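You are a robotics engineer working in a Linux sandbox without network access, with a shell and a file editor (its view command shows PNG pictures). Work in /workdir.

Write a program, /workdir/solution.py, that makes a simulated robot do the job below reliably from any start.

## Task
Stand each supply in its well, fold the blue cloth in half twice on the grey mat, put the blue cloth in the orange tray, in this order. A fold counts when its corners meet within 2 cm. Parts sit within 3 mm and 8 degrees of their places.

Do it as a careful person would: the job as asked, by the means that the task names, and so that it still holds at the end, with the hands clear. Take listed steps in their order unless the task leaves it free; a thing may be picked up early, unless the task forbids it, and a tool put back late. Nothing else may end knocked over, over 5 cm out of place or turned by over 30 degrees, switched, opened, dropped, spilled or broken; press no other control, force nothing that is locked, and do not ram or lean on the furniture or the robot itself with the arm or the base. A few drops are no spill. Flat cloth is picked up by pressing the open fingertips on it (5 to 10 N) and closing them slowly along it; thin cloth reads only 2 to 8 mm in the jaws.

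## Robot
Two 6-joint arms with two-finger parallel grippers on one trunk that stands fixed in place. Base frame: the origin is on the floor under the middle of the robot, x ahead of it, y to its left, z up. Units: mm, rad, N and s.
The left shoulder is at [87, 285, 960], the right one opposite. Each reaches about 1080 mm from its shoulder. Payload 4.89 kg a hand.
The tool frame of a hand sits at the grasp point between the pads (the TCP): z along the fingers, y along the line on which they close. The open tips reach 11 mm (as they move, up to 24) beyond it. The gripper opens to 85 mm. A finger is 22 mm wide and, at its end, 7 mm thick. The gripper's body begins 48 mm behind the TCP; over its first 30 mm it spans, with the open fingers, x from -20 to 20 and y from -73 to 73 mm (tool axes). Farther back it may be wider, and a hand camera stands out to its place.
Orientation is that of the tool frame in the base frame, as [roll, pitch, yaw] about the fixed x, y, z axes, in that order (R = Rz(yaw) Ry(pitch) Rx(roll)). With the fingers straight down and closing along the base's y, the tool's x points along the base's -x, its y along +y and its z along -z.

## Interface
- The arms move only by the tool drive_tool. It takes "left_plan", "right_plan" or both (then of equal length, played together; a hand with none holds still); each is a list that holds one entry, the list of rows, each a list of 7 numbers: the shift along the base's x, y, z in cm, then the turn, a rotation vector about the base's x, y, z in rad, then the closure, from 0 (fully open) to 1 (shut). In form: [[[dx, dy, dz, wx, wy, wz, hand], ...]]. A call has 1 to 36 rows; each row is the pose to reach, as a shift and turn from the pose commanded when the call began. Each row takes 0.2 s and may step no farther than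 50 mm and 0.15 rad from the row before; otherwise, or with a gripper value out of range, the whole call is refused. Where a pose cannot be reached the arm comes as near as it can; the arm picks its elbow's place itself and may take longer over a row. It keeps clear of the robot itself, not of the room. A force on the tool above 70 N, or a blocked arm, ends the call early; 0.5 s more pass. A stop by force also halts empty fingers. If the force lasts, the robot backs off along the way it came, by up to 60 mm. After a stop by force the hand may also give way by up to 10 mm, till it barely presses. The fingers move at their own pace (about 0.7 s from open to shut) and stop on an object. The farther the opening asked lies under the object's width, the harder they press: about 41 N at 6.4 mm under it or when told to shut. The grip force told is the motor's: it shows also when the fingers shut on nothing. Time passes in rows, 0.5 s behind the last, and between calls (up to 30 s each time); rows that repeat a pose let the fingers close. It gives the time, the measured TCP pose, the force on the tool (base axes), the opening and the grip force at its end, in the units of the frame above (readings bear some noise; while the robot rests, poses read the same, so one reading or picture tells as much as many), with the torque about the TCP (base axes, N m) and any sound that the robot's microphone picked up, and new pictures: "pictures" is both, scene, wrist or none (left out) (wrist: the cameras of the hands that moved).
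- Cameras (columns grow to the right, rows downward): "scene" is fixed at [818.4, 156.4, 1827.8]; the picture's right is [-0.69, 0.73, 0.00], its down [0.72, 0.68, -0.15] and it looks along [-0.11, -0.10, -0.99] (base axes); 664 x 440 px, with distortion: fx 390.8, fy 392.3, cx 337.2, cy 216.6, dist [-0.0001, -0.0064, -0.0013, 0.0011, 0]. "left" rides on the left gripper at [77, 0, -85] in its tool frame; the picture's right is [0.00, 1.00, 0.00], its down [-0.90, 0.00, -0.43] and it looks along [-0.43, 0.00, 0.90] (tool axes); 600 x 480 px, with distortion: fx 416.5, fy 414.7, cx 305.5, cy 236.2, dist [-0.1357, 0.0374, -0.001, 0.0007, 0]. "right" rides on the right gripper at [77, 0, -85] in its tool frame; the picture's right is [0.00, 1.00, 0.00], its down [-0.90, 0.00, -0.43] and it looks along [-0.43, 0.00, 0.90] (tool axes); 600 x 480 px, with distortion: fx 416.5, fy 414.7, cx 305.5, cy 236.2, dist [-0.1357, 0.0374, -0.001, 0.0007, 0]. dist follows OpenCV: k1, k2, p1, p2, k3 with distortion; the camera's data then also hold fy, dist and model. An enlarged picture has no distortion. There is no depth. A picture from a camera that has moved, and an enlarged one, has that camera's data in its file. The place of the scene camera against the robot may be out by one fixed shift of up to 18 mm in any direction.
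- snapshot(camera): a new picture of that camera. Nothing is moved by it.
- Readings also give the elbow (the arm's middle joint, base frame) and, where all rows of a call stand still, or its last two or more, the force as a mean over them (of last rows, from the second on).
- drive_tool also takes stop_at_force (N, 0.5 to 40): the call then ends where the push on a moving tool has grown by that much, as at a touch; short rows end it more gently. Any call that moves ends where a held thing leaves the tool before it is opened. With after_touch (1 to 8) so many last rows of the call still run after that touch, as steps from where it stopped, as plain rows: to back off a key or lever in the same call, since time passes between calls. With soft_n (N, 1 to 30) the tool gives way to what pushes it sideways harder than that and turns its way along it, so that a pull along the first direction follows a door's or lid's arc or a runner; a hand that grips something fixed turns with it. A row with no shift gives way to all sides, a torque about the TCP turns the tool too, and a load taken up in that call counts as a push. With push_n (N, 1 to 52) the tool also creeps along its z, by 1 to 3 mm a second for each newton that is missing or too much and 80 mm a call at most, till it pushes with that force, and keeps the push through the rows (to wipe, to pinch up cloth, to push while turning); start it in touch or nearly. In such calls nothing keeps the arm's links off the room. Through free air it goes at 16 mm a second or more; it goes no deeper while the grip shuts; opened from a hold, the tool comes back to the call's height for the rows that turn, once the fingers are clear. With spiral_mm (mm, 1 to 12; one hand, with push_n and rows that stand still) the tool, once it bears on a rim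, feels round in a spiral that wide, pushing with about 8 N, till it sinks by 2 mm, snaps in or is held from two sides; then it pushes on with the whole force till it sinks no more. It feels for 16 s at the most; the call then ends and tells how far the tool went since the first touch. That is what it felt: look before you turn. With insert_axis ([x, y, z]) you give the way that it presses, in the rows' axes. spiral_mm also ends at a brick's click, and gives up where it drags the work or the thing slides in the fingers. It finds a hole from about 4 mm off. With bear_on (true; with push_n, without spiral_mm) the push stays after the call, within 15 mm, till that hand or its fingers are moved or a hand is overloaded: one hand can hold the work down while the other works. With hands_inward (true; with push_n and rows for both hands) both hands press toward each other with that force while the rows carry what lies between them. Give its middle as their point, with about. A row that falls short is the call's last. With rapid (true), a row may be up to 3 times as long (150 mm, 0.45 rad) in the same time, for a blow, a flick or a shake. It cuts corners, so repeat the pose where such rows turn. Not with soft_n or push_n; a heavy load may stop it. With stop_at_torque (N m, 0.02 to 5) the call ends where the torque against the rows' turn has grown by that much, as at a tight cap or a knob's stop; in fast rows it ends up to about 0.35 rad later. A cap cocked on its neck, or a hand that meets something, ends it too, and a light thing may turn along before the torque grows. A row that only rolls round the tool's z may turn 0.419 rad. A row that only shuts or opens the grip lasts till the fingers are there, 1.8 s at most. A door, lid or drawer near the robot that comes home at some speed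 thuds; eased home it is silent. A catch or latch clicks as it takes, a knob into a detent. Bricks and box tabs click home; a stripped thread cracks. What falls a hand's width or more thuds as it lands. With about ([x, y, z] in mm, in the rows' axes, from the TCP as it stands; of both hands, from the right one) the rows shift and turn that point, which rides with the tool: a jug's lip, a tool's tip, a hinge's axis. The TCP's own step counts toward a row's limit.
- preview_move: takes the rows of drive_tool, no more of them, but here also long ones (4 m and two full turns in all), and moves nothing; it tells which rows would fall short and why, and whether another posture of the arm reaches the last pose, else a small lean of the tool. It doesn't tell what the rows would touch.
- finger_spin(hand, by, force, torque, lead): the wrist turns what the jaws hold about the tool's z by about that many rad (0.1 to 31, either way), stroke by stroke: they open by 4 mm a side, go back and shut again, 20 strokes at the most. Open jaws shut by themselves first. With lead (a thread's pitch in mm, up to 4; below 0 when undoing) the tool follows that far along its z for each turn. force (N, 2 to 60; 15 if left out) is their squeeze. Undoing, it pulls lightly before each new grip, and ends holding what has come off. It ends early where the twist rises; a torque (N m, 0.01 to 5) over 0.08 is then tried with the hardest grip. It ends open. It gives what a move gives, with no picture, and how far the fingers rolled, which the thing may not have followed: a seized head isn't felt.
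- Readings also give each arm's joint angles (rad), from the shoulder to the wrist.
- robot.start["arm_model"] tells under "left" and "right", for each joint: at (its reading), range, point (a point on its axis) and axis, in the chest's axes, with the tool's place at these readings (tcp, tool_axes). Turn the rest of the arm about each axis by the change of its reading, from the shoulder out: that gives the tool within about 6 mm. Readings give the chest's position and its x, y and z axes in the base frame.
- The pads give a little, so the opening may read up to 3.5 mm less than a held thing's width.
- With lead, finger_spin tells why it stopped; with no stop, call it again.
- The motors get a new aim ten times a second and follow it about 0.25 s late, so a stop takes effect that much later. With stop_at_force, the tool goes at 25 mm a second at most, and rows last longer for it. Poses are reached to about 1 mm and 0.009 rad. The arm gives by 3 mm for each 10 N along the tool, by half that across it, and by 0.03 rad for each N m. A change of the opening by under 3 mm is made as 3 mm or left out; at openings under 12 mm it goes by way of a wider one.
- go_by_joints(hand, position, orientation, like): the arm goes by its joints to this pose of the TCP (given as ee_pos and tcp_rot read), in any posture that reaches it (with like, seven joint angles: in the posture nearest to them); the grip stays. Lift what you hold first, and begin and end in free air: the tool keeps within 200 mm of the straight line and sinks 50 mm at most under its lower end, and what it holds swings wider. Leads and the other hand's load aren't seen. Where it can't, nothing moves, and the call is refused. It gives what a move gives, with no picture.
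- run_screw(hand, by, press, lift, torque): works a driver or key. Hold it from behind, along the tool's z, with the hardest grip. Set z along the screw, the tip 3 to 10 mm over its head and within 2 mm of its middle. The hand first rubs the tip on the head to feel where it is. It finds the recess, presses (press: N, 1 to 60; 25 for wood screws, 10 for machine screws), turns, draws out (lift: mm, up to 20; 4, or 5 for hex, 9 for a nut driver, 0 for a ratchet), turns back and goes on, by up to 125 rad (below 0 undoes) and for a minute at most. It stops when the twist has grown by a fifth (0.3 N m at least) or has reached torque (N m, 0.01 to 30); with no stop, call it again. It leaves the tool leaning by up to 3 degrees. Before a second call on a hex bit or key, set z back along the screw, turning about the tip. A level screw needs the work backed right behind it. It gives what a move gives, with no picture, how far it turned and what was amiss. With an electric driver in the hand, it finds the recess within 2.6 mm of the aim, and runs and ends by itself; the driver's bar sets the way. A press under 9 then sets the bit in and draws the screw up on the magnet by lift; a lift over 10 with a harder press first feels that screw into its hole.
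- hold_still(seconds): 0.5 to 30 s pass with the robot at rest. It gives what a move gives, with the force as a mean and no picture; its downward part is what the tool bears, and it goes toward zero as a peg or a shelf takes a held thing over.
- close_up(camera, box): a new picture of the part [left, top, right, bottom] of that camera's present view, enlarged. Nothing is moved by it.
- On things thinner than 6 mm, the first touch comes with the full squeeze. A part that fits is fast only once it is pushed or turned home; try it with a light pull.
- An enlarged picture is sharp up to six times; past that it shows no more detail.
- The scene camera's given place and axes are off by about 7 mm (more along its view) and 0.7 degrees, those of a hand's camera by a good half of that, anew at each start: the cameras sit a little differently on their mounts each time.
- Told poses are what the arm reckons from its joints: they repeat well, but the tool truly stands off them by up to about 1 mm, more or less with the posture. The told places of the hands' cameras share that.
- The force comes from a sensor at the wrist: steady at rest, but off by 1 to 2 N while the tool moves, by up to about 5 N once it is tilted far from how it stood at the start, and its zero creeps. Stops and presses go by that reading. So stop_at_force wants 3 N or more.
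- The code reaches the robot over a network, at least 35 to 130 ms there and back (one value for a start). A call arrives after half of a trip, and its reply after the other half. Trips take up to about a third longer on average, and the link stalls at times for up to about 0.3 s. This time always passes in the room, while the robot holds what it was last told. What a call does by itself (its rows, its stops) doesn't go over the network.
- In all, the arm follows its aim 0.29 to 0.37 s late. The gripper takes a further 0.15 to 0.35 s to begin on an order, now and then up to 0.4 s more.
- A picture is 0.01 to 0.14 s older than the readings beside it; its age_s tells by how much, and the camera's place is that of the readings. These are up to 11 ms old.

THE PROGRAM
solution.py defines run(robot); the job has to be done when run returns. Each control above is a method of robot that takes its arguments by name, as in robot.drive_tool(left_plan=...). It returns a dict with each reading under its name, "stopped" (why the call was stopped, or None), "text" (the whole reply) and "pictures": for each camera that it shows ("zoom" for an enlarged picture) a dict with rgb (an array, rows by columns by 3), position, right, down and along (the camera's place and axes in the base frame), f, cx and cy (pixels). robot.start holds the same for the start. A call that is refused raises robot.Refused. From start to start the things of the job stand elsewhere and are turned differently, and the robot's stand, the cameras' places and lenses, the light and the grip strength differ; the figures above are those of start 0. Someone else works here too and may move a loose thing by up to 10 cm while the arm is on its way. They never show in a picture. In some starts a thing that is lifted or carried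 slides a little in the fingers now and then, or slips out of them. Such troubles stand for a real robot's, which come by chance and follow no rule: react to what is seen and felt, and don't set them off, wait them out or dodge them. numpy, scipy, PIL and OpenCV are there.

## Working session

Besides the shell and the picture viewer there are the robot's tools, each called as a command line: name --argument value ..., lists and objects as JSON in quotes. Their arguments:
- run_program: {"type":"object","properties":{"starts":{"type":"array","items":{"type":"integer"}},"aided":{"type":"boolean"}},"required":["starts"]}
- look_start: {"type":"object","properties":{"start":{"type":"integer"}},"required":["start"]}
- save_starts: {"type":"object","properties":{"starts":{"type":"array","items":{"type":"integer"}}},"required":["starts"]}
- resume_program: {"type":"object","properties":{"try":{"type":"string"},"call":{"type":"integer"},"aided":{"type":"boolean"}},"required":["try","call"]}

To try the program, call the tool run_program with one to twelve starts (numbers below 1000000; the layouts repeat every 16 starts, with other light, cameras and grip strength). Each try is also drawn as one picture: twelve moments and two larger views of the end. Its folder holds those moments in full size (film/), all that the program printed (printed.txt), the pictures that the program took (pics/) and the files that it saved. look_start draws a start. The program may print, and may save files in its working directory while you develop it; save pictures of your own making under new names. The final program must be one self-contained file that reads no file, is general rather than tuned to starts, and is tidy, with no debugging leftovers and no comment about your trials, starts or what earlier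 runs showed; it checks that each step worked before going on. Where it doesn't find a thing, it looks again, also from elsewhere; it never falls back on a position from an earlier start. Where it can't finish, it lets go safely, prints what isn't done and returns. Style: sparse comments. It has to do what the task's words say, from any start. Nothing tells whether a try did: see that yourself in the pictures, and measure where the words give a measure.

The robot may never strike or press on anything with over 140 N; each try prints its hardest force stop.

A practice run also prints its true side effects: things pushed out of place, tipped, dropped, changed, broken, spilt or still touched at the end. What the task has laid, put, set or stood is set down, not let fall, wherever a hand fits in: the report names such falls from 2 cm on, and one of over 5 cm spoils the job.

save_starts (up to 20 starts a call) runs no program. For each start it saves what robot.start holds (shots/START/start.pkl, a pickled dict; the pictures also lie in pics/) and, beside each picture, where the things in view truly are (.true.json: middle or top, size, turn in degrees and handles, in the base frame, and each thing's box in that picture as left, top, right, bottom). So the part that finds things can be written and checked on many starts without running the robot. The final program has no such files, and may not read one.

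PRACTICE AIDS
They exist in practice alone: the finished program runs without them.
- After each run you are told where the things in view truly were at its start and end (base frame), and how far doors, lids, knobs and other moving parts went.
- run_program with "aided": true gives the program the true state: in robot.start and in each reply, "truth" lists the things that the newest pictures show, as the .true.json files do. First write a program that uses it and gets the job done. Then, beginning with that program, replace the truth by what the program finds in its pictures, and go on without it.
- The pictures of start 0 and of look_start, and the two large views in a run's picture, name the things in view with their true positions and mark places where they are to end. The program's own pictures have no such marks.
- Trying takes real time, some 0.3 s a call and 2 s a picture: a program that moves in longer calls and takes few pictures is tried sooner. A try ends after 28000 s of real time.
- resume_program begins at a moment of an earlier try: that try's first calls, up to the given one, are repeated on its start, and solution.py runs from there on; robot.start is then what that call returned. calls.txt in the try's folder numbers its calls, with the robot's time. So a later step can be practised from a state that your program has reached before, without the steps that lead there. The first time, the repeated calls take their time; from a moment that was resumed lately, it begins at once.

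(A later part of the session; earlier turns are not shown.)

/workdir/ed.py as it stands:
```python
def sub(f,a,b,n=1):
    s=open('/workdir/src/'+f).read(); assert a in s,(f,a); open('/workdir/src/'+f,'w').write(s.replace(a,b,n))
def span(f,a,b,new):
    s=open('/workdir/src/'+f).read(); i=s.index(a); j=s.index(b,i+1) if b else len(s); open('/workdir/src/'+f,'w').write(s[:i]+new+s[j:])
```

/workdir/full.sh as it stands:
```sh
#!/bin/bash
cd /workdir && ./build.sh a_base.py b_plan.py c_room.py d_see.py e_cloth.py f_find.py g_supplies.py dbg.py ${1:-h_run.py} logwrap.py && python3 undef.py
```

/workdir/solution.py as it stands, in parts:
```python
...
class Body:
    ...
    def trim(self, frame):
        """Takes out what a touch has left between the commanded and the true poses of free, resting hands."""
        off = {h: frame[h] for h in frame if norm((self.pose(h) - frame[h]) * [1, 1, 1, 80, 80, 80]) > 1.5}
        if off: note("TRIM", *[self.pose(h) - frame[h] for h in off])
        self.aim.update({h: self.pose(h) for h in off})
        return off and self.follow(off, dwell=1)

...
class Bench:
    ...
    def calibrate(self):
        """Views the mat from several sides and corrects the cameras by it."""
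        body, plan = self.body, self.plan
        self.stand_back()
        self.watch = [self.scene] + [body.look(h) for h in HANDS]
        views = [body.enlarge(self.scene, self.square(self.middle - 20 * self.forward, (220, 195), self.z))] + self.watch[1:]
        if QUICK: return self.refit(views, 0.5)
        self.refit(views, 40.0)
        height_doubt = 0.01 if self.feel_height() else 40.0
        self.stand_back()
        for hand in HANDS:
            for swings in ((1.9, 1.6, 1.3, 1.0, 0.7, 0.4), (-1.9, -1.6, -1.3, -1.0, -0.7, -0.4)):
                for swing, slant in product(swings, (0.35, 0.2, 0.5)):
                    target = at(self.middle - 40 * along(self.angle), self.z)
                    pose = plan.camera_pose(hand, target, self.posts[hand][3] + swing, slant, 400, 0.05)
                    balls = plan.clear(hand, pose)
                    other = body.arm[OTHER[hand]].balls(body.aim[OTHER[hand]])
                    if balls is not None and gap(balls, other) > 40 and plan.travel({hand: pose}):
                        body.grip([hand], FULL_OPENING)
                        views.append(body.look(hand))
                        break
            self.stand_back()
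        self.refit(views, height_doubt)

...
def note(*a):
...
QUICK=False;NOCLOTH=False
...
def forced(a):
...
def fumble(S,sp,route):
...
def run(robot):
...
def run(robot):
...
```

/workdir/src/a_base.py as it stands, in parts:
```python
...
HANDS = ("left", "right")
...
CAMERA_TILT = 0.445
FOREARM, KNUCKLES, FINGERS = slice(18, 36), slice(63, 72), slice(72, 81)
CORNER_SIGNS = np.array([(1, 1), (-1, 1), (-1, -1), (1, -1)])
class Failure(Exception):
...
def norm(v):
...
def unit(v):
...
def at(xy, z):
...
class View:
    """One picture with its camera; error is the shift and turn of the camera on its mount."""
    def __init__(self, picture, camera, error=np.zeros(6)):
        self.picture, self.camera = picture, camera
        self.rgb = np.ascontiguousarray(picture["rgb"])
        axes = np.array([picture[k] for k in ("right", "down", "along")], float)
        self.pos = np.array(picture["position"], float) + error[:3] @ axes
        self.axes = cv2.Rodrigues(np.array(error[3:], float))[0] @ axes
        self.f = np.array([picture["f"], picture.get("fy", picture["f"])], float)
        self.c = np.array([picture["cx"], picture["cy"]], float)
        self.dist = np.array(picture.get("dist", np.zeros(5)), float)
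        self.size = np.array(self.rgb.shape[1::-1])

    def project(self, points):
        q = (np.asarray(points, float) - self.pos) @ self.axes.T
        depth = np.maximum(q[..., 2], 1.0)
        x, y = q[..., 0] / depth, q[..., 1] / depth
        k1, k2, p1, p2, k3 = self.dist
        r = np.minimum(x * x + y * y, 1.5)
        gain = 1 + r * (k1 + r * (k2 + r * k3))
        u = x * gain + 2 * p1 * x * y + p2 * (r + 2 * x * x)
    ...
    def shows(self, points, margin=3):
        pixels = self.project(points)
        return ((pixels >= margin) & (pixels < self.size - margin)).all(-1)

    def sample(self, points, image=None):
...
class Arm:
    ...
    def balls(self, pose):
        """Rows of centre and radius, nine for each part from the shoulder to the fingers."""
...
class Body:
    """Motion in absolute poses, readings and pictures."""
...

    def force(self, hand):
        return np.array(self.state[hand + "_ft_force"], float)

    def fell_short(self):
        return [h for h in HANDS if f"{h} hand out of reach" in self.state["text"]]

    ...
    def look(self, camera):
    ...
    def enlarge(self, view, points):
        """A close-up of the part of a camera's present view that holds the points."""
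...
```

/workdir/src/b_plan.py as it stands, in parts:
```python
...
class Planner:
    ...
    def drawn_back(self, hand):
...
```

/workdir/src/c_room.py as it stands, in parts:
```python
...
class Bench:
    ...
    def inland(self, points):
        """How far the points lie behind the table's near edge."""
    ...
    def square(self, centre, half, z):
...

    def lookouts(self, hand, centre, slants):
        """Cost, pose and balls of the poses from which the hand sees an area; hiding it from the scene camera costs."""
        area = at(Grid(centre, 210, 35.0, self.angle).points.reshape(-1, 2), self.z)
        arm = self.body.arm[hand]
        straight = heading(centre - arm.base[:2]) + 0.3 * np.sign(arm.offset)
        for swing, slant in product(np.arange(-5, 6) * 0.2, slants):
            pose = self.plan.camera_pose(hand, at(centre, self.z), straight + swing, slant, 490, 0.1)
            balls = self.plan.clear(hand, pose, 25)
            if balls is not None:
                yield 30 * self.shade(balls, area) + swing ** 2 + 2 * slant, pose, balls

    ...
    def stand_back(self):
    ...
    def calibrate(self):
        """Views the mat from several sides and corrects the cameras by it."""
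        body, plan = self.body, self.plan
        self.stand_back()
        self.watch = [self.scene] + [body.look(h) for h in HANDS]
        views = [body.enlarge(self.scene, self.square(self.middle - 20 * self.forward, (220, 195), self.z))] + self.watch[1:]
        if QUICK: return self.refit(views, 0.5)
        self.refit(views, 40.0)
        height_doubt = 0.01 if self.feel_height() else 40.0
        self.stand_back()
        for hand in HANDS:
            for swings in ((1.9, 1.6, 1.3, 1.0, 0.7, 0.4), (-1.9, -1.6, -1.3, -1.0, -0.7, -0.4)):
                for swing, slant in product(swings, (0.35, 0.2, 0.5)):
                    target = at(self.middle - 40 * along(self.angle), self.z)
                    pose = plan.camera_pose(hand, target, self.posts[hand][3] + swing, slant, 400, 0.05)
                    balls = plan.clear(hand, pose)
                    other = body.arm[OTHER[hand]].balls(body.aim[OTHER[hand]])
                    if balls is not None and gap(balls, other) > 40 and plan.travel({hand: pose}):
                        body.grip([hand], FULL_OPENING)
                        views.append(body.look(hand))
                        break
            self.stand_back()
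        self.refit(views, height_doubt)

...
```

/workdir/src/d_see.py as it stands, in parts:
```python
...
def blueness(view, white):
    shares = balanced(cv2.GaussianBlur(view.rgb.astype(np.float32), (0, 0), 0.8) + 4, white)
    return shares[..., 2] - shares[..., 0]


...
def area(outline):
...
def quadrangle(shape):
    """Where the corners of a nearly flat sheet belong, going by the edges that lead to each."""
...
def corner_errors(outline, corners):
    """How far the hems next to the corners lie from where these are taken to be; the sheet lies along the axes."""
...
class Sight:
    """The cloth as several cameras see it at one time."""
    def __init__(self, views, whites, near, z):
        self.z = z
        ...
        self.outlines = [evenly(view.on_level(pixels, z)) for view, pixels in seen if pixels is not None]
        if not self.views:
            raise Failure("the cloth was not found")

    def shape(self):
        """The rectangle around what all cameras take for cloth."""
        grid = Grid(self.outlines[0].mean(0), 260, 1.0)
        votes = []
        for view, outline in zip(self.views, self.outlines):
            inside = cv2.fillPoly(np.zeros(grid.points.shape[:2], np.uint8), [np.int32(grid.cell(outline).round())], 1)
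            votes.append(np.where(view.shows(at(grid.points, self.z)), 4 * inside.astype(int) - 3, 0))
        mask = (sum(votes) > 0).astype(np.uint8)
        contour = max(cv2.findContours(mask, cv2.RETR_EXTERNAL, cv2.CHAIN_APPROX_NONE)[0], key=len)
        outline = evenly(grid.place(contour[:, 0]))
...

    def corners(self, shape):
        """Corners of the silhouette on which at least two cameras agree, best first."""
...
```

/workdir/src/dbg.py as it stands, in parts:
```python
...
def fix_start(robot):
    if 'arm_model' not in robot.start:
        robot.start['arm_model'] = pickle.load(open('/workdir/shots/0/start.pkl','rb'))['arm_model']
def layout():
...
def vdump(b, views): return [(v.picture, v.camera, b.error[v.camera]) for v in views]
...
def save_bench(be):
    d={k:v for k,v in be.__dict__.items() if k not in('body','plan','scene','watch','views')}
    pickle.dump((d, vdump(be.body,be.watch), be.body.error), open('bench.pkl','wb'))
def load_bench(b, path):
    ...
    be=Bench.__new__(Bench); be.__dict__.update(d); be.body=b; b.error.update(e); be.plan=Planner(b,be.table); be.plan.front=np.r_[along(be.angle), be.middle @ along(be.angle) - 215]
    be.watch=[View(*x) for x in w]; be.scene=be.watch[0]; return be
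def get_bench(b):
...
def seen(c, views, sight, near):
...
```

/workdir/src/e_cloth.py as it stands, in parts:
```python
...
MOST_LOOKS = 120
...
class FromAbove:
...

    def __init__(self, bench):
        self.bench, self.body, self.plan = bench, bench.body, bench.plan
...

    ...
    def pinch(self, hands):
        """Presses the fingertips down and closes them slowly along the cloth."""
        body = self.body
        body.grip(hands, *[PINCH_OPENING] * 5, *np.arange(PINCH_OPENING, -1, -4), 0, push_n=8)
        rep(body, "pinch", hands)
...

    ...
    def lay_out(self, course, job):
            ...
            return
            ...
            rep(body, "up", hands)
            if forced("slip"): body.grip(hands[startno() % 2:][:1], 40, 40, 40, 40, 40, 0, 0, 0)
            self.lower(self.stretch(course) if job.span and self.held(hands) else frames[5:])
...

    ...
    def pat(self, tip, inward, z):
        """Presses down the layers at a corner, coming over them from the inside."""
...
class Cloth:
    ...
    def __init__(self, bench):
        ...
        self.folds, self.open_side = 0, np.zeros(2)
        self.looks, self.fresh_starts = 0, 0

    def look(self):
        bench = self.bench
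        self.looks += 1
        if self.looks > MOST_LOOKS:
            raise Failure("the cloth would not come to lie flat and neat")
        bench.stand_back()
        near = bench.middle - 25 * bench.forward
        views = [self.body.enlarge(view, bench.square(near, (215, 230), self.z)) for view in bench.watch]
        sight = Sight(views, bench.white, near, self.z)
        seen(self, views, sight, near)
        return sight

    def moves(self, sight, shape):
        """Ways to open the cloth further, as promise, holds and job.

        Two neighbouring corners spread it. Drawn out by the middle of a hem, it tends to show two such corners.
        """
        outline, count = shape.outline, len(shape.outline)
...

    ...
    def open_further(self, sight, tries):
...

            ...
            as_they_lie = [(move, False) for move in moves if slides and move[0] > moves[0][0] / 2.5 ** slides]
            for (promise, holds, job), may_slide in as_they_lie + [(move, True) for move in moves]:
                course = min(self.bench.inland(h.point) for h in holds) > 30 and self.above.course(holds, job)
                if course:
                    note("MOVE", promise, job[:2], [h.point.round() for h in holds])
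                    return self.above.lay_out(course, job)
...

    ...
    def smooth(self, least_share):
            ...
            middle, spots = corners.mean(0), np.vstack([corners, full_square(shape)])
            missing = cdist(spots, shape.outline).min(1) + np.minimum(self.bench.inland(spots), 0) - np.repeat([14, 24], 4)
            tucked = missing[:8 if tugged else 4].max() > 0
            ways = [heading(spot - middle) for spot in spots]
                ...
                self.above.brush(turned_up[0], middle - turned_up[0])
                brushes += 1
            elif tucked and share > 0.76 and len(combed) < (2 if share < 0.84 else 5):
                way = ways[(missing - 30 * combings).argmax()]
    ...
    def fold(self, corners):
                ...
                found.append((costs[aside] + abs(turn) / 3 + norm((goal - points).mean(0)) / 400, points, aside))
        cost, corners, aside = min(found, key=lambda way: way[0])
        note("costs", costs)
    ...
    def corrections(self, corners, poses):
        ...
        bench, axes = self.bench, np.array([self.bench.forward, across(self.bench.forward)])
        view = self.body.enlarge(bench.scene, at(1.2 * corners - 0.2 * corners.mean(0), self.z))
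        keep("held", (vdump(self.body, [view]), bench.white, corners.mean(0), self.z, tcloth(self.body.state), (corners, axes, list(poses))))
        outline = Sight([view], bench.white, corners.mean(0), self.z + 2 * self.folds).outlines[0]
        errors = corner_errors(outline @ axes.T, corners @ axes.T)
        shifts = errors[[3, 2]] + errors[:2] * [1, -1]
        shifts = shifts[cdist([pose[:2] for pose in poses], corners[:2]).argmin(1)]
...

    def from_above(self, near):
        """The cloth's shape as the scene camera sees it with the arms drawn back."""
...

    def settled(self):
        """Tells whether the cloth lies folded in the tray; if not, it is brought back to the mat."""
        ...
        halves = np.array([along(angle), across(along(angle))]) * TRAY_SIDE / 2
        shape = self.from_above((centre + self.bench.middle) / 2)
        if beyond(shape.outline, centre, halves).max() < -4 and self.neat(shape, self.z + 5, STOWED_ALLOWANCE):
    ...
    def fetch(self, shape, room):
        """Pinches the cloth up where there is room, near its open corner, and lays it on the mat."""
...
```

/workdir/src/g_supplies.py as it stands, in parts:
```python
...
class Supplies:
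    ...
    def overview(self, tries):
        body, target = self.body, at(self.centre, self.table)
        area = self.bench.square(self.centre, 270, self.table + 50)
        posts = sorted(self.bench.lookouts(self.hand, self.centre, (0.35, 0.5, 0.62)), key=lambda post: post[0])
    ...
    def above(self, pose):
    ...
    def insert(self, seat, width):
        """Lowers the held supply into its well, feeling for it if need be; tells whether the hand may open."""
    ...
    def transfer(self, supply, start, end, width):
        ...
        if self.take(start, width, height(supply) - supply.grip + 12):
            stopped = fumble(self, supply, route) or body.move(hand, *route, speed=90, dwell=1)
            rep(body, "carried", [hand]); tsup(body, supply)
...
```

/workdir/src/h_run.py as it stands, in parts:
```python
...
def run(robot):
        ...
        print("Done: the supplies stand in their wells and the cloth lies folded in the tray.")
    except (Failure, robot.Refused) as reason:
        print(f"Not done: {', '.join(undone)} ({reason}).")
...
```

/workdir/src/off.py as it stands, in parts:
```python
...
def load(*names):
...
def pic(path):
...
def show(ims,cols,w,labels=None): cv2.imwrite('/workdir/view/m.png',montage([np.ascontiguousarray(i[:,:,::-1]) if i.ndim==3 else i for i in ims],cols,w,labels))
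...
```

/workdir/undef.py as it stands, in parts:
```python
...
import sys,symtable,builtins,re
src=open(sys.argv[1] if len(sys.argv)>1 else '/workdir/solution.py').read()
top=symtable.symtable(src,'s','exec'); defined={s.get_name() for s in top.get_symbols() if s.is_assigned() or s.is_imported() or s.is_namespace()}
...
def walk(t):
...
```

```bash
cd /workdir && cat > /tmp/e4.py <<'EOF'
import sys; sys.path.insert(0,'/workdir')
from ed import *
sub('a_base.py','''        self.size = np.array(self.rgb.shape[1::-1])
''','''        self.size = np.array(self.rgb.shape[1::-1])
        self.covered = np.zeros(self.rgb.shape[:2], np.uint8)

    def cover(self, balls):
        """Marks what the balls hide."""
        for centre, reach in zip(balls[:, :3], balls[:, 3] + 8):
            scale = self.f[0] * norm(centre - self.pos) / ((centre - self.pos) @ self.axes[2]) ** 2
            cv2.circle(self.covered, tuple(map(int, self.project(centre))), int(reach * scale), 1, -1)
''')
sub('a_base.py','''        return ((pixels >= margin) & (pixels < self.size - margin)).all(-1)
''','''        cells = np.int32(np.clip(pixels, 0, self.size - 1))
        hidden = cv2.dilate(self.covered, np.ones((2 * margin + 3,) * 2))[cells[..., 1], cells[..., 0]]
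        return ((pixels >= margin) & (pixels < self.size - margin)).all(-1) & (hidden == 0)
''')
sub('a_base.py','FOREARM, KNUCKLES, FINGERS = slice(18, 36), slice(63, 72), slice(72, 81)','LINKS, FOREARM, KNUCKLES, FINGERS = slice(0, 49), slice(18, 36), slice(63, 72), slice(72, 81)')
sub('d_see.py','''    return shares[..., 2] - shares[..., 0]
''','''    return (shares[..., 2] - shares[..., 0]) * (1 - view.covered)
''')
sub('d_see.py','''        if not self.views:
            raise Failure("the cloth was not found")

    def shape(self):
        """The rectangle around what all cameras take for cloth."""
''','''
    def shape(self):
        """The rectangle around what all cameras take for cloth."""
        if not self.views:
            raise Failure("the cloth was not found")
''')
sub('c_room.py','''    def lookouts(self''','''    def past_arms(self, points, parts=slice(None)):
        """A close-up from the scene camera, less what those parts of the arms hide."""
        view = self.body.enlarge(self.scene, points)
        for hand, pose in self.body.aim.items():
            view.cover(self.body.arm[hand].balls(pose)[parts])
        return view

    def lookouts(self''')
span('e_cloth.py','    def look(self):\n        bench = self.bench','    def moves(self','''    def look(self):
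        """The cloth as all cameras see it from around the mat; from elsewhere it is fetched."""
        bench = self.bench
        near = bench.middle - 25 * bench.forward
        frame = bench.square(near, (215, 230), self.z)
        while self.looks < MOST_LOOKS:
            self.looks += 1
            bench.stand_back()
            views = [bench.past_arms(frame)] + [self.body.enlarge(view, frame) for view in bench.watch]
            sight = Sight(views, bench.white, near, self.z)
            if len(sight.views) > 1:
                seen(self, views, sight, near)
                return sight
            self.fetch(self.search(near), bench.inland)
        raise Failure("the cloth would not come to lie flat and neat")

''')
sub('c_room.py','''        self.watch = [self.scene] + [body.look(h) for h in HANDS]
        views = [body.enlarge(self.scene, self.square(self.middle - 20 * self.forward, (220, 195), self.z))] + self.watch[1:]
''','''        self.watch = [body.look(h) for h in HANDS]
        views = [body.enlarge(self.scene, self.square(self.middle - 20 * self.forward, (220, 195), self.z))] + self.watch
''')
sub('dbg.py','vdump(be.body,be.watch)','vdump(be.body,[be.scene]+be.watch)')
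sub('dbg.py','be.scene=be.watch[0]','be.scene=be.watch.pop(0)')
sub('e_cloth.py','''        view = self.body.enlarge(bench.scene, at(1.2 * corners - 0.2 * corners.mean(0), self.z))
''','''        view = bench.past_arms(at(1.2 * corners - 0.2 * corners.mean(0), self.z), LINKS)
''')
sub('e_cloth.py','''        outline = Sight([view], bench.white, corners.mean(0), self.z + 2 * self.folds).outlines[0]
        errors = corner_errors(outline @ axes.T, corners @ axes.T)
''','''        outlines = Sight([view], bench.white, corners.mean(0), self.z + 2 * self.folds).outlines
        errors = corner_errors(np.reshape(outlines, (-1, 2)) @ axes.T, corners @ axes.T)
''')
span('e_cloth.py','    def from_above(self','    def settled','''    def search(self, near):
        """The cloth's shape as the scene camera sees it, near that place or else around the mat."""
        bench = self.bench
        places = [near] + [bench.place(150, aside) for aside in (0, -400, 400)]
        for withdraw, place in product((self.plan.park, bench.stand_back), places):
            withdraw()
            sight = Sight([bench.past_arms(bench.square(place, 330, self.z))], bench.white, place, self.z + 4)
            if sight.views and bench.inland(sight.outlines[0]).max() > 40:
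                return sight.shape()
        raise Failure("the cloth was not found")

''')
sub('e_cloth.py','self.from_above(','self.search(')
# crimped corners
sub('e_cloth.py','''self.looks, self.fresh_starts = 0, 0''','''self.looks, self.fresh_starts, self.brushings = 0, 0, 0''')
sub('e_cloth.py','''            missing = cdist(spots, shape.outline).min(1) + np.minimum(self.bench.inland(spots), 0) - np.repeat([14, 24], 4)
''','''            allowed = np.repeat([14, 24], 4) + 1.5 * self.brushings
            missing = cdist(spots, shape.outline).min(1) + np.minimum(self.bench.inland(spots), 0) - allowed
''')
sub('e_cloth.py','''                brushes += 1
''','''                self.above.pat(turned_up[0] + 12 * unit(middle - turned_up[0]), middle - turned_up[0], self.z)
                brushes, self.brushings = brushes + 1, self.brushings + 1
''')
EOF
python3 /tmp/e4.py && ./full.sh && cat > /tmp/p.py <<'EOF'
import sys; sys.path.insert(0,'/workdir/src')
from off import *
globals().update(load('a_base.py','b_plan.py','c_room.py','d_see.py','dbg.py'))
class R: pass
r=R(); r.start=pickle.load(open('/workdir/shots/4/start.pkl','rb'))
b=Body(r); be=load_bench(b,f'/workdir/runs/049_start164/bench.pkl')
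ims=[];lab=[]
def draw(v,sh,z):
    im=v.rgb.copy(); im[v.covered>0]//=2
    cv2.polylines(im,[np.int32(v.project(at(sh.outline,z)))],True,(255,255,0),1); return im
for f in sorted(glob.glob('/workdir/runs/049_start164/k*look*')):
    vs,white,near,z,t,op=pickle.load(open(f,'rb')); c=np.array(t['own_corners'])
    views=[View(*x) for x in vs]
    for h in HANDS: views[0].cover(b.arm[h].balls(be.posts[h]))
    s=Sight(views,white,near,z); sh=s.shape(); share=area(sh.outline)/62500
    if share>.95:
        q=quadrangle(sh); print(f[-13:-9],round(share,2),cdist(q,c[:,:2]).min(1).round(1),cdist(q,sh.outline).min(1).round())
    if f[-12:-9] in('003','006','028'): ims.append(draw(views[0],sh,z)); lab.append(f[-13:])
b=Body(r); be=load_bench(b,f'/workdir/runs/049_start148/bench.pkl')
v=View(pic('/workdir/runs/049_start148/pics/249_zoom.png'),'scene',b.error['scene'])
for h in HANDS: v.cover(b.arm[h].balls(be.plan.drawn_back(h)))
s=Sight([v],be.white,np.array([450,-680]),748); ims.append(draw(v,s.shape(),748)); lab.append('148')
show(ims,2,664,lab)
EOF
python3 /tmp/p.py
```

```text
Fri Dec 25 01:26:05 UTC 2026
undefined: set()
k005 0.96 [3.  1.4 0.6 4.4] [2. 2. 2. 6.]
k006 1.03 [2.4 0.8 2.3 2.1] [0. 3. 7. 2.]
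k007 1.03 [2.5 0.8 2.5 2. ] [0. 2. 6. 2.]
k008 1.03 [2.4 0.8 2.4 2. ] [0. 2. 6. 2.]
k009 1.03 [2.5 0.5 2.2 2. ] [0. 3. 6. 2.]
k010 1.03 [2.6 0.9 2.  2.1] [0. 3. 6. 2.]
k011 1.03 [2.5 0.7 2.  2. ] [0. 3. 6. 2.]
k012 1.03 [2.5 0.8 1.7 1.9] [0. 3. 6. 2.]
k017 1.02 [5.1 1.3 4.3 2.8] [11.  4.  1.  0.]
k018 1.02 [5.2 1.1 4.4 2.9] [11.  4.  1.  0.]
k019 1.02 [5.3 1.3 4.3 2.9] [11.  4.  2.  0.]
k020 1.02 [5.2 0.8 4.3 2.9] [11.  3.  1.  0.]
k021 1.02 [5.2 1.1 4.3 2.8] [11.  3.  1.  0.]
k022 1.02 [5.6 1.2 4.5 3. ] [11.  4.  1.  0.]
k023 1.02 [5.4 0.9 4.4 3.1] [10.  4.  1.  0.]
k028 1.01 [4.1 3.7 1.1 4.8] [1. 0. 6. 0.]
k029 1.0 [3.4 4.5 4.  4.7] [ 0.  2. 12.  1.]
k030 0.99 [2.7 3.7 4.4 4.6] [ 2.  1. 11.  1.]
k031 0.96 [3.1 5.2 7.1 6.1] [ 3.  1. 12.  2.]
k032 0.97 [0.2 4.2 7.1 6. ] [ 3.  1. 12.  1.]
k033 0.97 [2.3 4.  5.3 5.7] [ 5.  1. 10.  1.]
k034 0.99 [1.2 4.7 5.9 3.9] [ 5.  2. 10.  1.]
k039 1.03 [3.5 2.4 1.1 2.1] [1. 0. 2. 2.]
k040 1.02 [3.5 2.7 1.1 2.1] [1. 0. 2. 1.]
```

View /workdir/view/m.png

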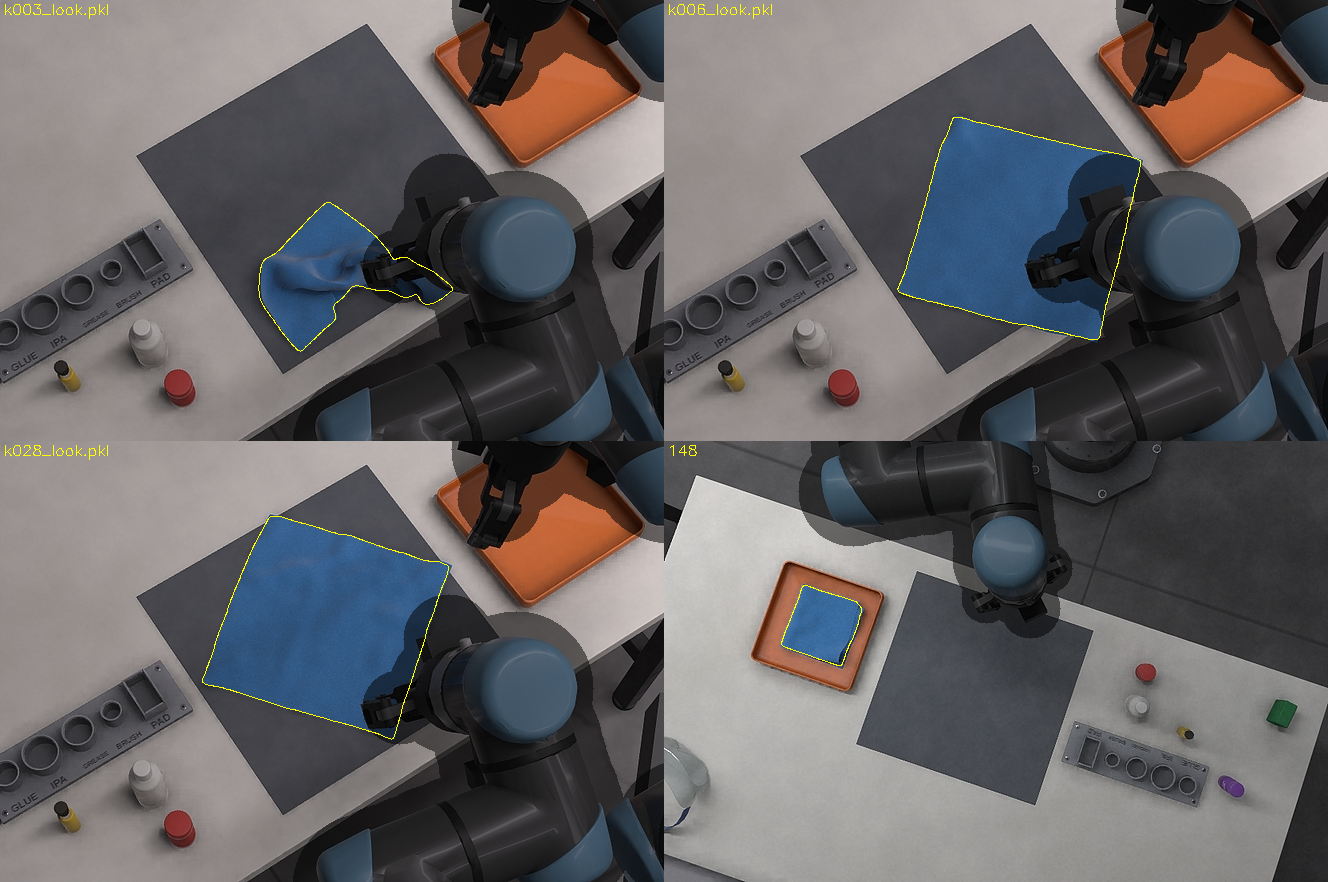

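```bash
cd /workdir && cat > /tmp/e5.py <<'EOF'
import sys; sys.path.insert(0,'/workdir')
from ed import *
sub('g_supplies.py','        body, target = self.body, at(self.centre, self.table)\n','        body = self.body\n')
sub('e_cloth.py','for (promise, holds, job), may_slide in as_they_lie','for (_, holds, job), may_slide in as_they_lie')
sub('e_cloth.py','note("MOVE", promise,','note("MOVE", _,')
EOF
python3 /tmp/e5.py; cat > final.py <<'EOF'
import re,ast,subprocess
names='a_base b_plan c_room d_see e_cloth f_find g_supplies h_run'.split()
s='\n\n\n'.join(open(f'/workdir/src/{n}.py').read().strip('\n') for n in names)+'\n'
out=[]
for l in s.split('\n'):
    t=l.strip()
    if re.match(r'(note|rep|peek|seen|rel|keep|tsup)\(',t) or t.startswith(('if off: note','if QUICK','if forced(')): continue
    out.append(l.replace('fumble(self, supply, route) or ',''))
s='\n'.join(out); ast.parse(s)
open('/workdir/solution.py','w').write(s)
print(len(out),'lines; longest',max(map(len,out)), 'over 130:',sum(len(l)>130 for l in out))
subprocess.run(['python3','undef.py'])
tree=ast.parse(s)
used={}
for n in ast.walk(tree):
    k=n.id if isinstance(n,ast.Name) and isinstance(n.ctx,ast.Load) else n.attr if isinstance(n,ast.Attribute) and isinstance(n.ctx,ast.Load) else None
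    used[k]=1
for n in ast.walk(tree):
    if isinstance(n,(ast.FunctionDef,ast.ClassDef)) and n.name not in used and n.name not in('run','__init__'): print('unused def',n.name)
    if isinstance(n,ast.Attribute) and isinstance(n.ctx,ast.Store) and n.attr not in used: print('unused attr',n.attr)
    if isinstance(n,ast.FunctionDef):
        ld={m.id for m in ast.walk(n) if isinstance(m,ast.Name) and isinstance(m.ctx,ast.Load)}
        for m in ast.walk(n):
            k=m.id if isinstance(m,ast.Name) and isinstance(m.ctx,ast.Store) else m.arg if isinstance(m,ast.arg) else None
            if k and k not in ld and k not in('_','self'): print('unused local',n.name,k)
for n in tree.body:
    if isinstance(n,ast.Assign):
        for m in ast.walk(n.targets[0]):
            if isinstance(m,ast.Name) and m.id not in used: print('unused const',m.id)
EOF
python3 final.py; grep -n "print\|open(\|pickle\|truth\|import" solution.py
```

```text
undefined: set()
2032 lines; longest 137 over 130: 5
unused def force
unused local fold cost
6:from collections import namedtuple
7:from itertools import combinations, islice, permutations, product
9:import cv2
10:import numpy as np
11:from scipy import ndimage, optimize
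12:from scipy.spatial.distance import cdist
13:from scipy.spatial.transform import Rotation as Rot
2026:        print("Done: the supplies stand in their wells and the cloth lies folded in the tray.")
2028:        print(f"Not done: {', '.join(undone)} ({reason}).")
```

```bash
cd /workdir && cat > /tmp/e6.py <<'EOF'
import sys; sys.path.insert(0,'/workdir')
from ed import *
span('a_base.py','    def force(self','    def fell_short','')
sub('e_cloth.py','        cost, corners, aside = min(found','        _, corners, aside = min(found')
sub('d_see.py','''        mask = (sum(votes) > 0).astype(np.uint8)
''','''        agreed = sum(votes) > 0
        mask = np.uint8(agreed if agreed.sum() > 2000 else votes[0] > 0)
''')
sub('h_run.py','except (Failure, robot.Refused) as','except (Failure, robot.Refused, ValueError, cv2.error) as')
EOF
python3 /tmp/e6.py && python3 final.py && awk 'length>128{print FILENAME": "FNR": "length}' solution.py; cp solution.py final_050.py
```

```text
undefined: set()
2030 lines; longest 137 over 130: 5
solution.py: 927: 132
solution.py: 1144: 129
solution.py: 1802: 137
solution.py: 1846: 132
solution.py: 1855: 132
solution.py: 1938: 137
```

run_program --starts '[101,102,103,104,105,106,107,108,109,110,111,180]'

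```text
start 101: the program ran to its end; ended at 839 s after 346 calls; force stops 0; side effects: none; picture: runs/050_start101/film.png
truly, at the start (base frame, mm): glue stick middle [771.0, 306.0, 784.0], turned 52.0 degrees; small alcohol bottle middle [735.0, 197.0, 793.0], turned -2.0 degrees; grease pot middle [708.0, 483.0, 768.0], turned -30.0 degrees; dust brush middle [827.0, 461.0, 779.0], turned -52.0 degrees; scouring block middle [696.0, 377.0, 770.0], turned 158.0 degrees; blue cloth middle [908.0, -4.0, 760.0], its own corners [[872.0, 100.0, 743.0], [911.0, 12.0, 743.0], [1003.0, -34.0, 743.0], [819.0, -42.0, 743.0]], 31% lying open; grey mat top [865.0, 0.0, 742.0], turned -90.0 degrees; care tray top [850.0, -320.0, 744.0], turned -90.0 degrees
truly, at the end (base frame, mm): glue stick middle [910.0, 435.0, 792.0], turned 52.0 degrees; small alcohol bottle middle [909.0, 386.0, 800.0], turned -48.0 degrees; grease pot middle [910.0, 335.0, 776.0], turned -27.0 degrees; dust brush middle [909.0, 287.0, 787.0], turned -142.0 degrees; scouring block middle [909.0, 242.0, 778.0], turned 90.0 degrees; blue cloth middle [846.0, -312.0, 749.0], its own corners [[790.0, -247.0, 749.0], [789.0, -251.0, 755.0], [791.0, -249.0, 746.0], [789.0, -252.0, 747.0]], 26% lying open; grey mat top [865.0, 0.0, 742.0], turned -90.0 degrees; care tray top [850.0, -320.0, 744.0], turned -90.0 degrees
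Done: the supplies stand in their wells and the cloth lies folded in the tray.

start 102: the program ran to its end; ended at 600 s after 275 calls; force stops 0; side effects: none; picture: runs/050_start102/film.png
truly, at the start (base frame, mm): glue stick middle [797.0, 190.0, 784.0], turned -104.0 degrees; small alcohol bottle middle [690.0, 417.0, 792.0], turned -92.0 degrees; grease pot middle [694.0, 339.0, 768.0], turned -96.0 degrees; dust brush middle [646.0, 245.0, 779.0], turned -93.0 degrees; scouring block middle [785.0, 288.0, 770.0], turned -160.0 degrees; blue cloth middle [774.0, -30.0, 761.0], its own corners [[764.0, 78.0, 743.0], [785.0, -15.0, 743.0], [860.0, -85.0, 743.0], [682.0, -43.0, 743.0]], 30% lying open; grey mat top [815.0, -50.0, 742.0], turned -90.0 degrees; care tray top [800.0, -370.0, 744.0], turned -90.0 degrees
truly, at the end (base frame, mm): glue stick middle [859.0, 384.0, 792.0], turned -149.0 degrees; small alcohol bottle middle [860.0, 337.0, 800.0], turned -92.0 degrees; grease pot middle [858.0, 284.0, 776.0], turned -171.0 degrees; dust brush middle [860.0, 237.0, 787.0], turned -95.0 degrees; scouring block middle [859.0, 192.0, 778.0], turned -90.0 degrees; blue cloth middle [791.0, -376.0, 748.0], its own corners [[734.0, -434.0, 755.0], [729.0, -433.0, 745.0], [728.0, -434.0, 749.0], [729.0, -432.0, 751.0]], 26% lying open; grey mat top [815.0, -50.0, 742.0], turned -90.0 degrees; care tray top [800.0, -370.0, 744.0], turned -90.0 degrees; orange tray middle [800.0, -370.0, 751.0], turned -90.0 degrees
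Done: the supplies stand in their wells and the cloth lies folded in the tray.

start 103: the program ran to its end; ended at 811 s after 330 calls; force stops 0; side effects: none; picture: runs/050_start103/film.png
truly, at the start (base frame, mm): glue stick middle [852.0, 297.0, 784.0], turned 159.0 degrees; small alcohol bottle middle [743.0, 312.0, 792.0], turned 167.0 degrees; grease pot middle [729.0, 189.0, 768.0], turned 4.0 degrees; dust brush middle [691.0, 273.0, 779.0], turned -114.0 degrees; scouring block middle [757.0, 388.0, 770.0], turned 93.0 degrees; blue cloth middle [865.0, -102.0, 759.0], its own corners [[881.0, 14.0, 744.0], [892.0, -81.0, 743.0], [944.0, -158.0, 743.0], [764.0, -114.0, 743.0]], 32% lying open; grey mat top [865.0, -100.0, 742.0], turned -90.0 degrees; care tray top [850.0, -420.0, 744.0], turned -90.0 degrees
truly, at the end (base frame, mm): glue stick middle [910.0, 334.0, 792.0], turned 158.0 degrees; small alcohol bottle middle [908.0, 286.0, 800.0], turned 180.0 degrees; grease pot middle [909.0, 234.0, 776.0], turned -73.0 degrees; dust brush middle [909.0, 187.0, 787.0], turned 171.0 degrees; scouring block middle [909.0, 141.0, 778.0], turned 90.0 degrees; blue cloth middle [843.0, -424.0, 749.0], its own corners [[785.0, -487.0, 745.0], [788.0, -483.0, 754.0], [789.0, -489.0, 755.0], [787.0, -488.0, 746.0]], 27% lying open; grey mat top [865.0, -100.0, 742.0], turned -90.0 degrees; care tray top [850.0, -420.0, 744.0], turned -90.0 degrees
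Done: the supplies stand in their wells and the cloth lies folded in the tray.

start 104: the program ran to its end; ended at 772 s after 328 calls; force stops 0; side effects: none; picture: runs/050_start104/film.png
truly, at the start (base frame, mm): glue stick middle [632.0, 152.0, 784.0], turned -168.0 degrees; small alcohol bottle middle [697.0, 156.0, 792.0], turned -67.0 degrees; grease pot middle [731.0, 68.0, 768.0], turned 19.0 degrees; dust brush middle [758.0, 304.0, 779.0], turned -116.0 degrees; scouring block middle [786.0, 423.0, 770.0], turned -149.0 degrees; blue cloth middle [814.0, -185.0, 757.0], its own corners [[901.0, -93.0, 744.0], [842.0, -170.0, 743.0], [870.0, -285.0, 743.0], [705.0, -166.0, 743.0]], 36% lying open; grey mat top [815.0, -150.0, 742.0], turned -90.0 degrees; care tray top [800.0, -470.0, 744.0], turned -90.0 degrees; orange tray middle [800.0, -470.0, 751.0], turned -90.0 degrees
truly, at the end (base frame, mm): glue stick middle [860.0, 285.0, 792.0], turned -168.0 degrees; small alcohol bottle middle [860.0, 237.0, 800.0], turned -112.0 degrees; grease pot middle [860.0, 184.0, 776.0], turned -11.0 degrees; dust brush middle [859.0, 138.0, 787.0], turned -114.0 degrees; scouring block middle [859.0, 91.0, 778.0], turned -91.0 degrees; blue cloth middle [798.0, -461.0, 748.0], its own corners [[741.0, -406.0, 753.0], [734.0, -402.0, 747.0], [739.0, -400.0, 747.0], [738.0, -401.0, 745.0]], 27% lying open; grey mat top [815.0, -150.0, 742.0], turned -90.0 degrees; care tray top [800.0, -470.0, 744.0], turned -90.0 degrees; orange tray middle [800.0, -470.0, 751.0], turned -90.0 degrees
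Done: the supplies stand in their wells and the cloth lies folded in the tray.

start 105: the program ran to its end; ended at 706 s after 309 calls; force stops 0; side effects: none; picture: runs/050_start105/film.png
truly, at the start (base frame, mm): glue stick middle [741.0, 253.0, 784.0], turned -86.0 degrees; small alcohol bottle middle [781.0, 408.0, 792.0], turned -90.0 degrees; grease pot middle [768.0, 178.0, 768.0], turned -150.0 degrees; dust brush middle [743.0, 302.0, 779.0], turned -102.0 degrees; scouring block middle [701.0, 208.0, 770.0], turned 96.0 degrees; blue cloth middle [823.0, -65.0, 762.0], its own corners [[818.0, 45.0, 744.0], [847.0, -39.0, 743.0], [904.0, -114.0, 743.0], [732.0, -85.0, 743.0]], 30% lying open; grey mat top [865.0, -50.0, 742.0], turned -90.0 degrees; care tray top [850.0, -370.0, 744.0], turned -90.0 degrees
truly, at the end (base frame, mm): glue stick middle [909.0, 384.0, 792.0], turned -86.0 degrees; small alcohol bottle middle [910.0, 337.0, 800.0], turned -90.0 degrees; grease pot middle [910.0, 285.0, 776.0], turned 166.0 degrees; dust brush middle [910.0, 237.0, 787.0], turned -57.0 degrees; scouring block middle [910.0, 191.0, 778.0], turned 90.0 degrees; blue cloth middle [849.0, -361.0, 748.0], its own corners [[790.0, -301.0, 745.0], [787.0, -303.0, 757.0], [783.0, -305.0, 751.0], [789.0, -304.0, 746.0]], 27% lying open; grey mat top [865.0, -50.0, 742.0], turned -90.0 degrees; care tray top [850.0, -370.0, 744.0], turned -90.0 degrees
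Done: the supplies stand in their wells and the cloth lies folded in the tray.

start 106: the program ran to its end; ended at 650 s after 284 calls; force stops 0; side effects: none; picture: runs/050_start106/film.png
truly, at the start (base frame, mm): glue stick middle [764.0, 356.0, 784.0], turned 42.0 degrees; small alcohol bottle middle [638.0, 215.0, 792.0], turned 168.0 degrees; grease pot middle [759.0, 126.0, 768.0], turned -16.0 degrees; dust brush middle [695.0, 297.0, 779.0], turned -116.0 degrees; scouring block middle [721.0, 222.0, 770.0], turned -77.0 degrees; blue cloth middle [815.0, -89.0, 758.0], its own corners [[831.0, 24.0, 743.0], [843.0, -72.0, 743.0], [884.0, -160.0, 743.0], [717.0, -87.0, 743.0]], 33% lying open; grey mat top [815.0, -100.0, 742.0], turned -90.0 degrees; care tray top [800.0, -420.0, 744.0], turned -90.0 degrees
truly, at the end (base frame, mm): glue stick middle [859.0, 334.0, 792.0], turned 43.0 degrees; small alcohol bottle middle [860.0, 286.0, 800.0], turned 123.0 degrees; grease pot middle [859.0, 234.0, 776.0], turned -77.0 degrees; dust brush middle [859.0, 187.0, 787.0], turned -116.0 degrees; scouring block middle [859.0, 141.0, 778.0], turned -89.0 degrees; blue cloth middle [796.0, -420.0, 748.0], its own corners [[739.0, -355.0, 749.0], [737.0, -371.0, 756.0], [737.0, -360.0, 745.0], [739.0, -359.0, 747.0]], 27% lying open; grey mat top [815.0, -100.0, 742.0], turned -90.0 degrees; care tray top [800.0, -420.0, 744.0], turned -90.0 degrees; orange tray middle [800.0, -420.0, 751.0], turned -90.0 degrees
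Done: the supplies stand in their wells and the cloth lies folded in the tray.

start 107: the program ran to its end; ended at 582 s after 258 calls; force stops 0; side effects: none; picture: runs/050_start107/film.png
truly, at the start (base frame, mm): glue stick middle [798.0, 350.0, 784.0], turned 110.0 degrees; small alcohol bottle middle [763.0, 197.0, 792.0], turned 157.0 degrees; grease pot middle [651.0, 201.0, 768.0], turned 49.0 degrees; dust brush middle [636.0, 254.0, 779.0], turned -105.0 degrees; scouring block middle [670.0, 357.0, 770.0], turned 136.0 degrees; blue cloth middle [866.0, -179.0, 760.0], its own corners [[856.0, -70.0, 752.0], [832.0, -152.0, 743.0], [940.0, -272.0, 753.0], [782.0, -162.0, 743.0]], 34% lying open; grey mat top [815.0, -150.0, 742.0], turned -90.0 degrees; care tray top [800.0, -470.0, 744.0], turned -90.0 degrees; orange tray middle [800.0, -470.0, 751.0], turned -90.0 degrees
truly, at the end (base frame, mm): glue stick middle [859.0, 285.0, 792.0], turned 50.0 degrees; small alcohol bottle middle [859.0, 237.0, 800.0], turned 157.0 degrees; grease pot middle [859.0, 184.0, 776.0], turned -11.0 degrees; dust brush middle [859.0, 138.0, 787.0], turned -77.0 degrees; scouring block middle [858.0, 91.0, 778.0], turned 90.0 degrees; blue cloth middle [795.0, -468.0, 748.0], its own corners [[734.0, -528.0, 747.0], [739.0, -530.0, 745.0], [736.0, -527.0, 754.0], [737.0, -535.0, 748.0]], 27% lying open; grey mat top [815.0, -150.0, 742.0], turned -90.0 degrees; care tray top [800.0, -470.0, 744.0], turned -90.0 degrees; orange tray middle [800.0, -470.0, 751.0], turned -90.0 degrees
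Done: the supplies stand in their wells and the cloth lies folded in the tray.

start 108: the program ran to its end; ended at 1005 s after 414 calls; force stops 0; side effects: none; picture: runs/050_start108/film.png
truly, at the start (base frame, mm): glue stick middle [800.0, 135.0, 784.0], turned 30.0 degrees; small alcohol bottle middle [643.0, 396.0, 792.0], turned 21.0 degrees; grease pot middle [646.0, 139.0, 768.0], turned 72.0 degrees; dust brush middle [682.0, 239.0, 779.0], turned -82.0 degrees; scouring block middle [676.0, 301.0, 770.0], turned 171.0 degrees; blue cloth middle [771.0, -165.0, 759.0], its own corners [[789.0, -45.0, 744.0], [797.0, -149.0, 743.0], [852.0, -239.0, 743.0], [670.0, -167.0, 743.0]], 34% lying open; grey mat top [815.0, -150.0, 742.0], turned -90.0 degrees; care tray top [800.0, -470.0, 744.0], turned -90.0 degrees; orange tray middle [800.0, -470.0, 751.0], turned -90.0 degrees
truly, at the end (base frame, mm): glue stick middle [860.0, 285.0, 792.0], turned 30.0 degrees; small alcohol bottle middle [859.0, 236.0, 800.0], turned -26.0 degrees; grease pot middle [860.0, 185.0, 776.0], turned 72.0 degrees; dust brush middle [859.0, 138.0, 787.0], turned -96.0 degrees; scouring block middle [858.0, 92.0, 778.0], turned 90.0 degrees; blue cloth middle [798.0, -462.0, 748.0], its own corners [[740.0, -403.0, 745.0], [734.0, -402.0, 749.0], [736.0, -400.0, 750.0], [735.0, -416.0, 757.0]], 27% lying open; grey mat top [815.0, -150.0, 742.0], turned -90.0 degrees; care tray top [800.0, -470.0, 744.0], turned -90.0 degrees; orange tray middle [800.0, -470.0, 751.0], turned -90.0 degrees
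Done: the supplies stand in their wells and the cloth lies folded in the tray.

start 109: the program ran to its end; ended at 603 s after 267 calls; force stops 0; side effects: none; picture: runs/050_start109/film.png
truly, at the start (base frame, mm): glue stick middle [658.0, 247.0, 784.0], turned 48.0 degrees; small alcohol bottle middle [732.0, 240.0, 792.0], turned -35.0 degrees; grease pot middle [691.0, 316.0, 768.0], turned 31.0 degrees; dust brush middle [778.0, 444.0, 779.0], turned -91.0 degrees; scouring block middle [663.0, 375.0, 770.0], turned 71.0 degrees; blue cloth middle [823.0, -48.0, 759.0], its own corners [[791.0, 59.0, 744.0], [824.0, -27.0, 743.0], [923.0, -108.0, 743.0], [728.0, -76.0, 743.0]], 33% lying open; grey mat top [815.0, 0.0, 742.0], turned -90.0 degrees; care tray top [800.0, -320.0, 744.0], turned -90.0 degrees; orange tray middle [800.0, -320.0, 751.0], turned -90.0 degrees
truly, at the end (base frame, mm): glue stick middle [859.0, 434.0, 792.0], turned -12.0 degrees; small alcohol bottle middle [860.0, 387.0, 800.0], turned -35.0 degrees; grease pot middle [859.0, 334.0, 776.0], turned 16.0 degrees; dust brush middle [859.0, 288.0, 787.0], turned -91.0 degrees; scouring block middle [859.0, 242.0, 778.0], turned 91.0 degrees; blue cloth middle [798.0, -323.0, 748.0], its own corners [[742.0, -380.0, 753.0], [732.0, -379.0, 745.0], [736.0, -377.0, 750.0], [736.0, -375.0, 751.0]], 27% lying open; grey mat top [815.0, 0.0, 742.0], turned -90.0 degrees; care tray top [800.0, -320.0, 744.0], turned -90.0 degrees
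Done: the supplies stand in their wells and the cloth lies folded in the tray.

start 110: the program ran to its end; ended at 579 s after 264 calls; force stops 0; side effects: none; picture: runs/050_start110/film.png
truly, at the start (base frame, mm): glue stick middle [708.0, 268.0, 784.0], turned 149.0 degrees; small alcohol bottle middle [743.0, 350.0, 792.0], turned 128.0 degrees; grease pot middle [633.0, 201.0, 768.0], turned 135.0 degrees; dust brush middle [754.0, 402.0, 779.0], turned -92.0 degrees; scouring block middle [638.0, 325.0, 770.0], turned -11.0 degrees; blue cloth middle [827.0, 24.0, 760.0], its own corners [[838.0, 137.0, 744.0], [839.0, 51.0, 743.0], [913.0, -40.0, 743.0], [756.0, -18.0, 743.0]], 33% lying open; grey mat top [815.0, 0.0, 742.0], turned -90.0 degrees; care tray top [800.0, -320.0, 744.0], turned -90.0 degrees; orange tray middle [800.0, -320.0, 751.0], turned -90.0 degrees
truly, at the end (base frame, mm): glue stick middle [860.0, 435.0, 792.0], turned 164.0 degrees; small alcohol bottle middle [860.0, 386.0, 800.0], turned 128.0 degrees; grease pot middle [860.0, 334.0, 776.0], turned 136.0 degrees; dust brush middle [859.0, 288.0, 787.0], turned -154.0 degrees; scouring block middle [859.0, 242.0, 778.0], turned -89.0 degrees; blue cloth middle [796.0, -312.0, 748.0], its own corners [[738.0, -247.0, 745.0], [743.0, -252.0, 756.0], [737.0, -252.0, 750.0], [736.0, -254.0, 749.0]], 27% lying open; grey mat top [815.0, 0.0, 742.0], turned -90.0 degrees; care tray top [800.0, -320.0, 744.0], turned -90.0 degrees
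Done: the supplies stand in their wells and the cloth lies folded in the tray.

start 111: the program ran to its end; ended at 571 s after 264 calls; force stops 0; side effects: none; picture: runs/050_start111/film.png
truly, at the start (base frame, mm): glue stick middle [806.0, 561.0, 784.0], turned 32.0 degrees; small alcohol bottle middle [760.0, 321.0, 792.0], turned 116.0 degrees; grease pot middle [662.0, 326.0, 768.0], turned -140.0 degrees; dust brush middle [734.0, 387.0, 779.0], turned -81.0 degrees; scouring block middle [724.0, 594.0, 770.0], turned 3.0 degrees; blue cloth middle [800.0, 70.0, 760.0], its own corners [[870.0, 169.0, 743.0], [819.0, 89.0, 743.0], [870.0, -8.0, 743.0], [696.0, 70.0, 743.0]], 34% lying open; grey mat top [815.0, 50.0, 742.0], turned -90.0 degrees; care tray top [800.0, -270.0, 744.0], turned -90.0 degrees
truly, at the end (base frame, mm): glue stick middle [859.0, 485.0, 792.0], turned 32.0 degrees; small alcohol bottle middle [860.0, 436.0, 800.0], turned 42.0 degrees; grease pot middle [860.0, 384.0, 776.0], turned 161.0 degrees; dust brush middle [860.0, 338.0, 787.0], turned -66.0 degrees; scouring block middle [860.0, 291.0, 778.0], turned -91.0 degrees; blue cloth middle [787.0, -270.0, 748.0], its own corners [[734.0, -336.0, 745.0], [734.0, -327.0, 754.0], [731.0, -336.0, 749.0], [733.0, -334.0, 748.0]], 27% lying open; grey mat top [815.0, 50.0, 742.0], turned -90.0 degrees; care tray top [800.0, -270.0, 744.0], turned -90.0 degrees
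Done: the supplies stand in their wells and the cloth lies folded in the tray.

start 180: the program ran to its end; ended at 689 s after 288 calls; force stops 0; side effects: none; picture: runs/050_start180/film.png
truly, at the start (base frame, mm): glue stick middle [947.0, -231.0, 784.0], turned -8.0 degrees; small alcohol bottle middle [741.0, -318.0, 792.0], turned -26.0 degrees; grease pot middle [693.0, -275.0, 768.0], turned 82.0 degrees; dust brush middle [826.0, -261.0, 779.0], turned -168.0 degrees; scouring block middle [874.0, -82.0, 770.0], turned -144.0 degrees; blue cloth middle [601.0, -594.0, 759.0], its own corners [[692.0, -513.0, 743.0], [635.0, -599.0, 743.0], [606.0, -702.0, 746.0], [533.0, -524.0, 743.0]], 33% lying open; grey mat top [576.0, -576.0, 742.0], turned -135.0 degrees; care tray top [339.0, -792.0, 744.0], turned -135.0 degrees; orange tray middle [339.0, -792.0, 751.0], turned -135.0 degrees
truly, at the end (base frame, mm): glue stick middle [915.0, -300.0, 792.0], turned 22.0 degrees; small alcohol bottle middle [882.0, -334.0, 800.0], turned -26.0 degrees; grease pot middle [845.0, -370.0, 776.0], turned 97.0 degrees; dust brush middle [812.0, -404.0, 787.0], turned -168.0 degrees; scouring block middle [780.0, -436.0, 778.0], turned -135.0 degrees; blue cloth middle [341.0, -784.0, 748.0], its own corners [[345.0, -699.0, 745.0], [342.0, -703.0, 747.0], [345.0, -699.0, 748.0], [334.0, -704.0, 752.0]], 27% lying open; grey mat top [576.0, -576.0, 742.0], turned -135.0 degrees; care tray top [339.0, -792.0, 744.0], turned -135.0 degrees
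Done: the supplies stand in their wells and the cloth lies folded in the tray.
```

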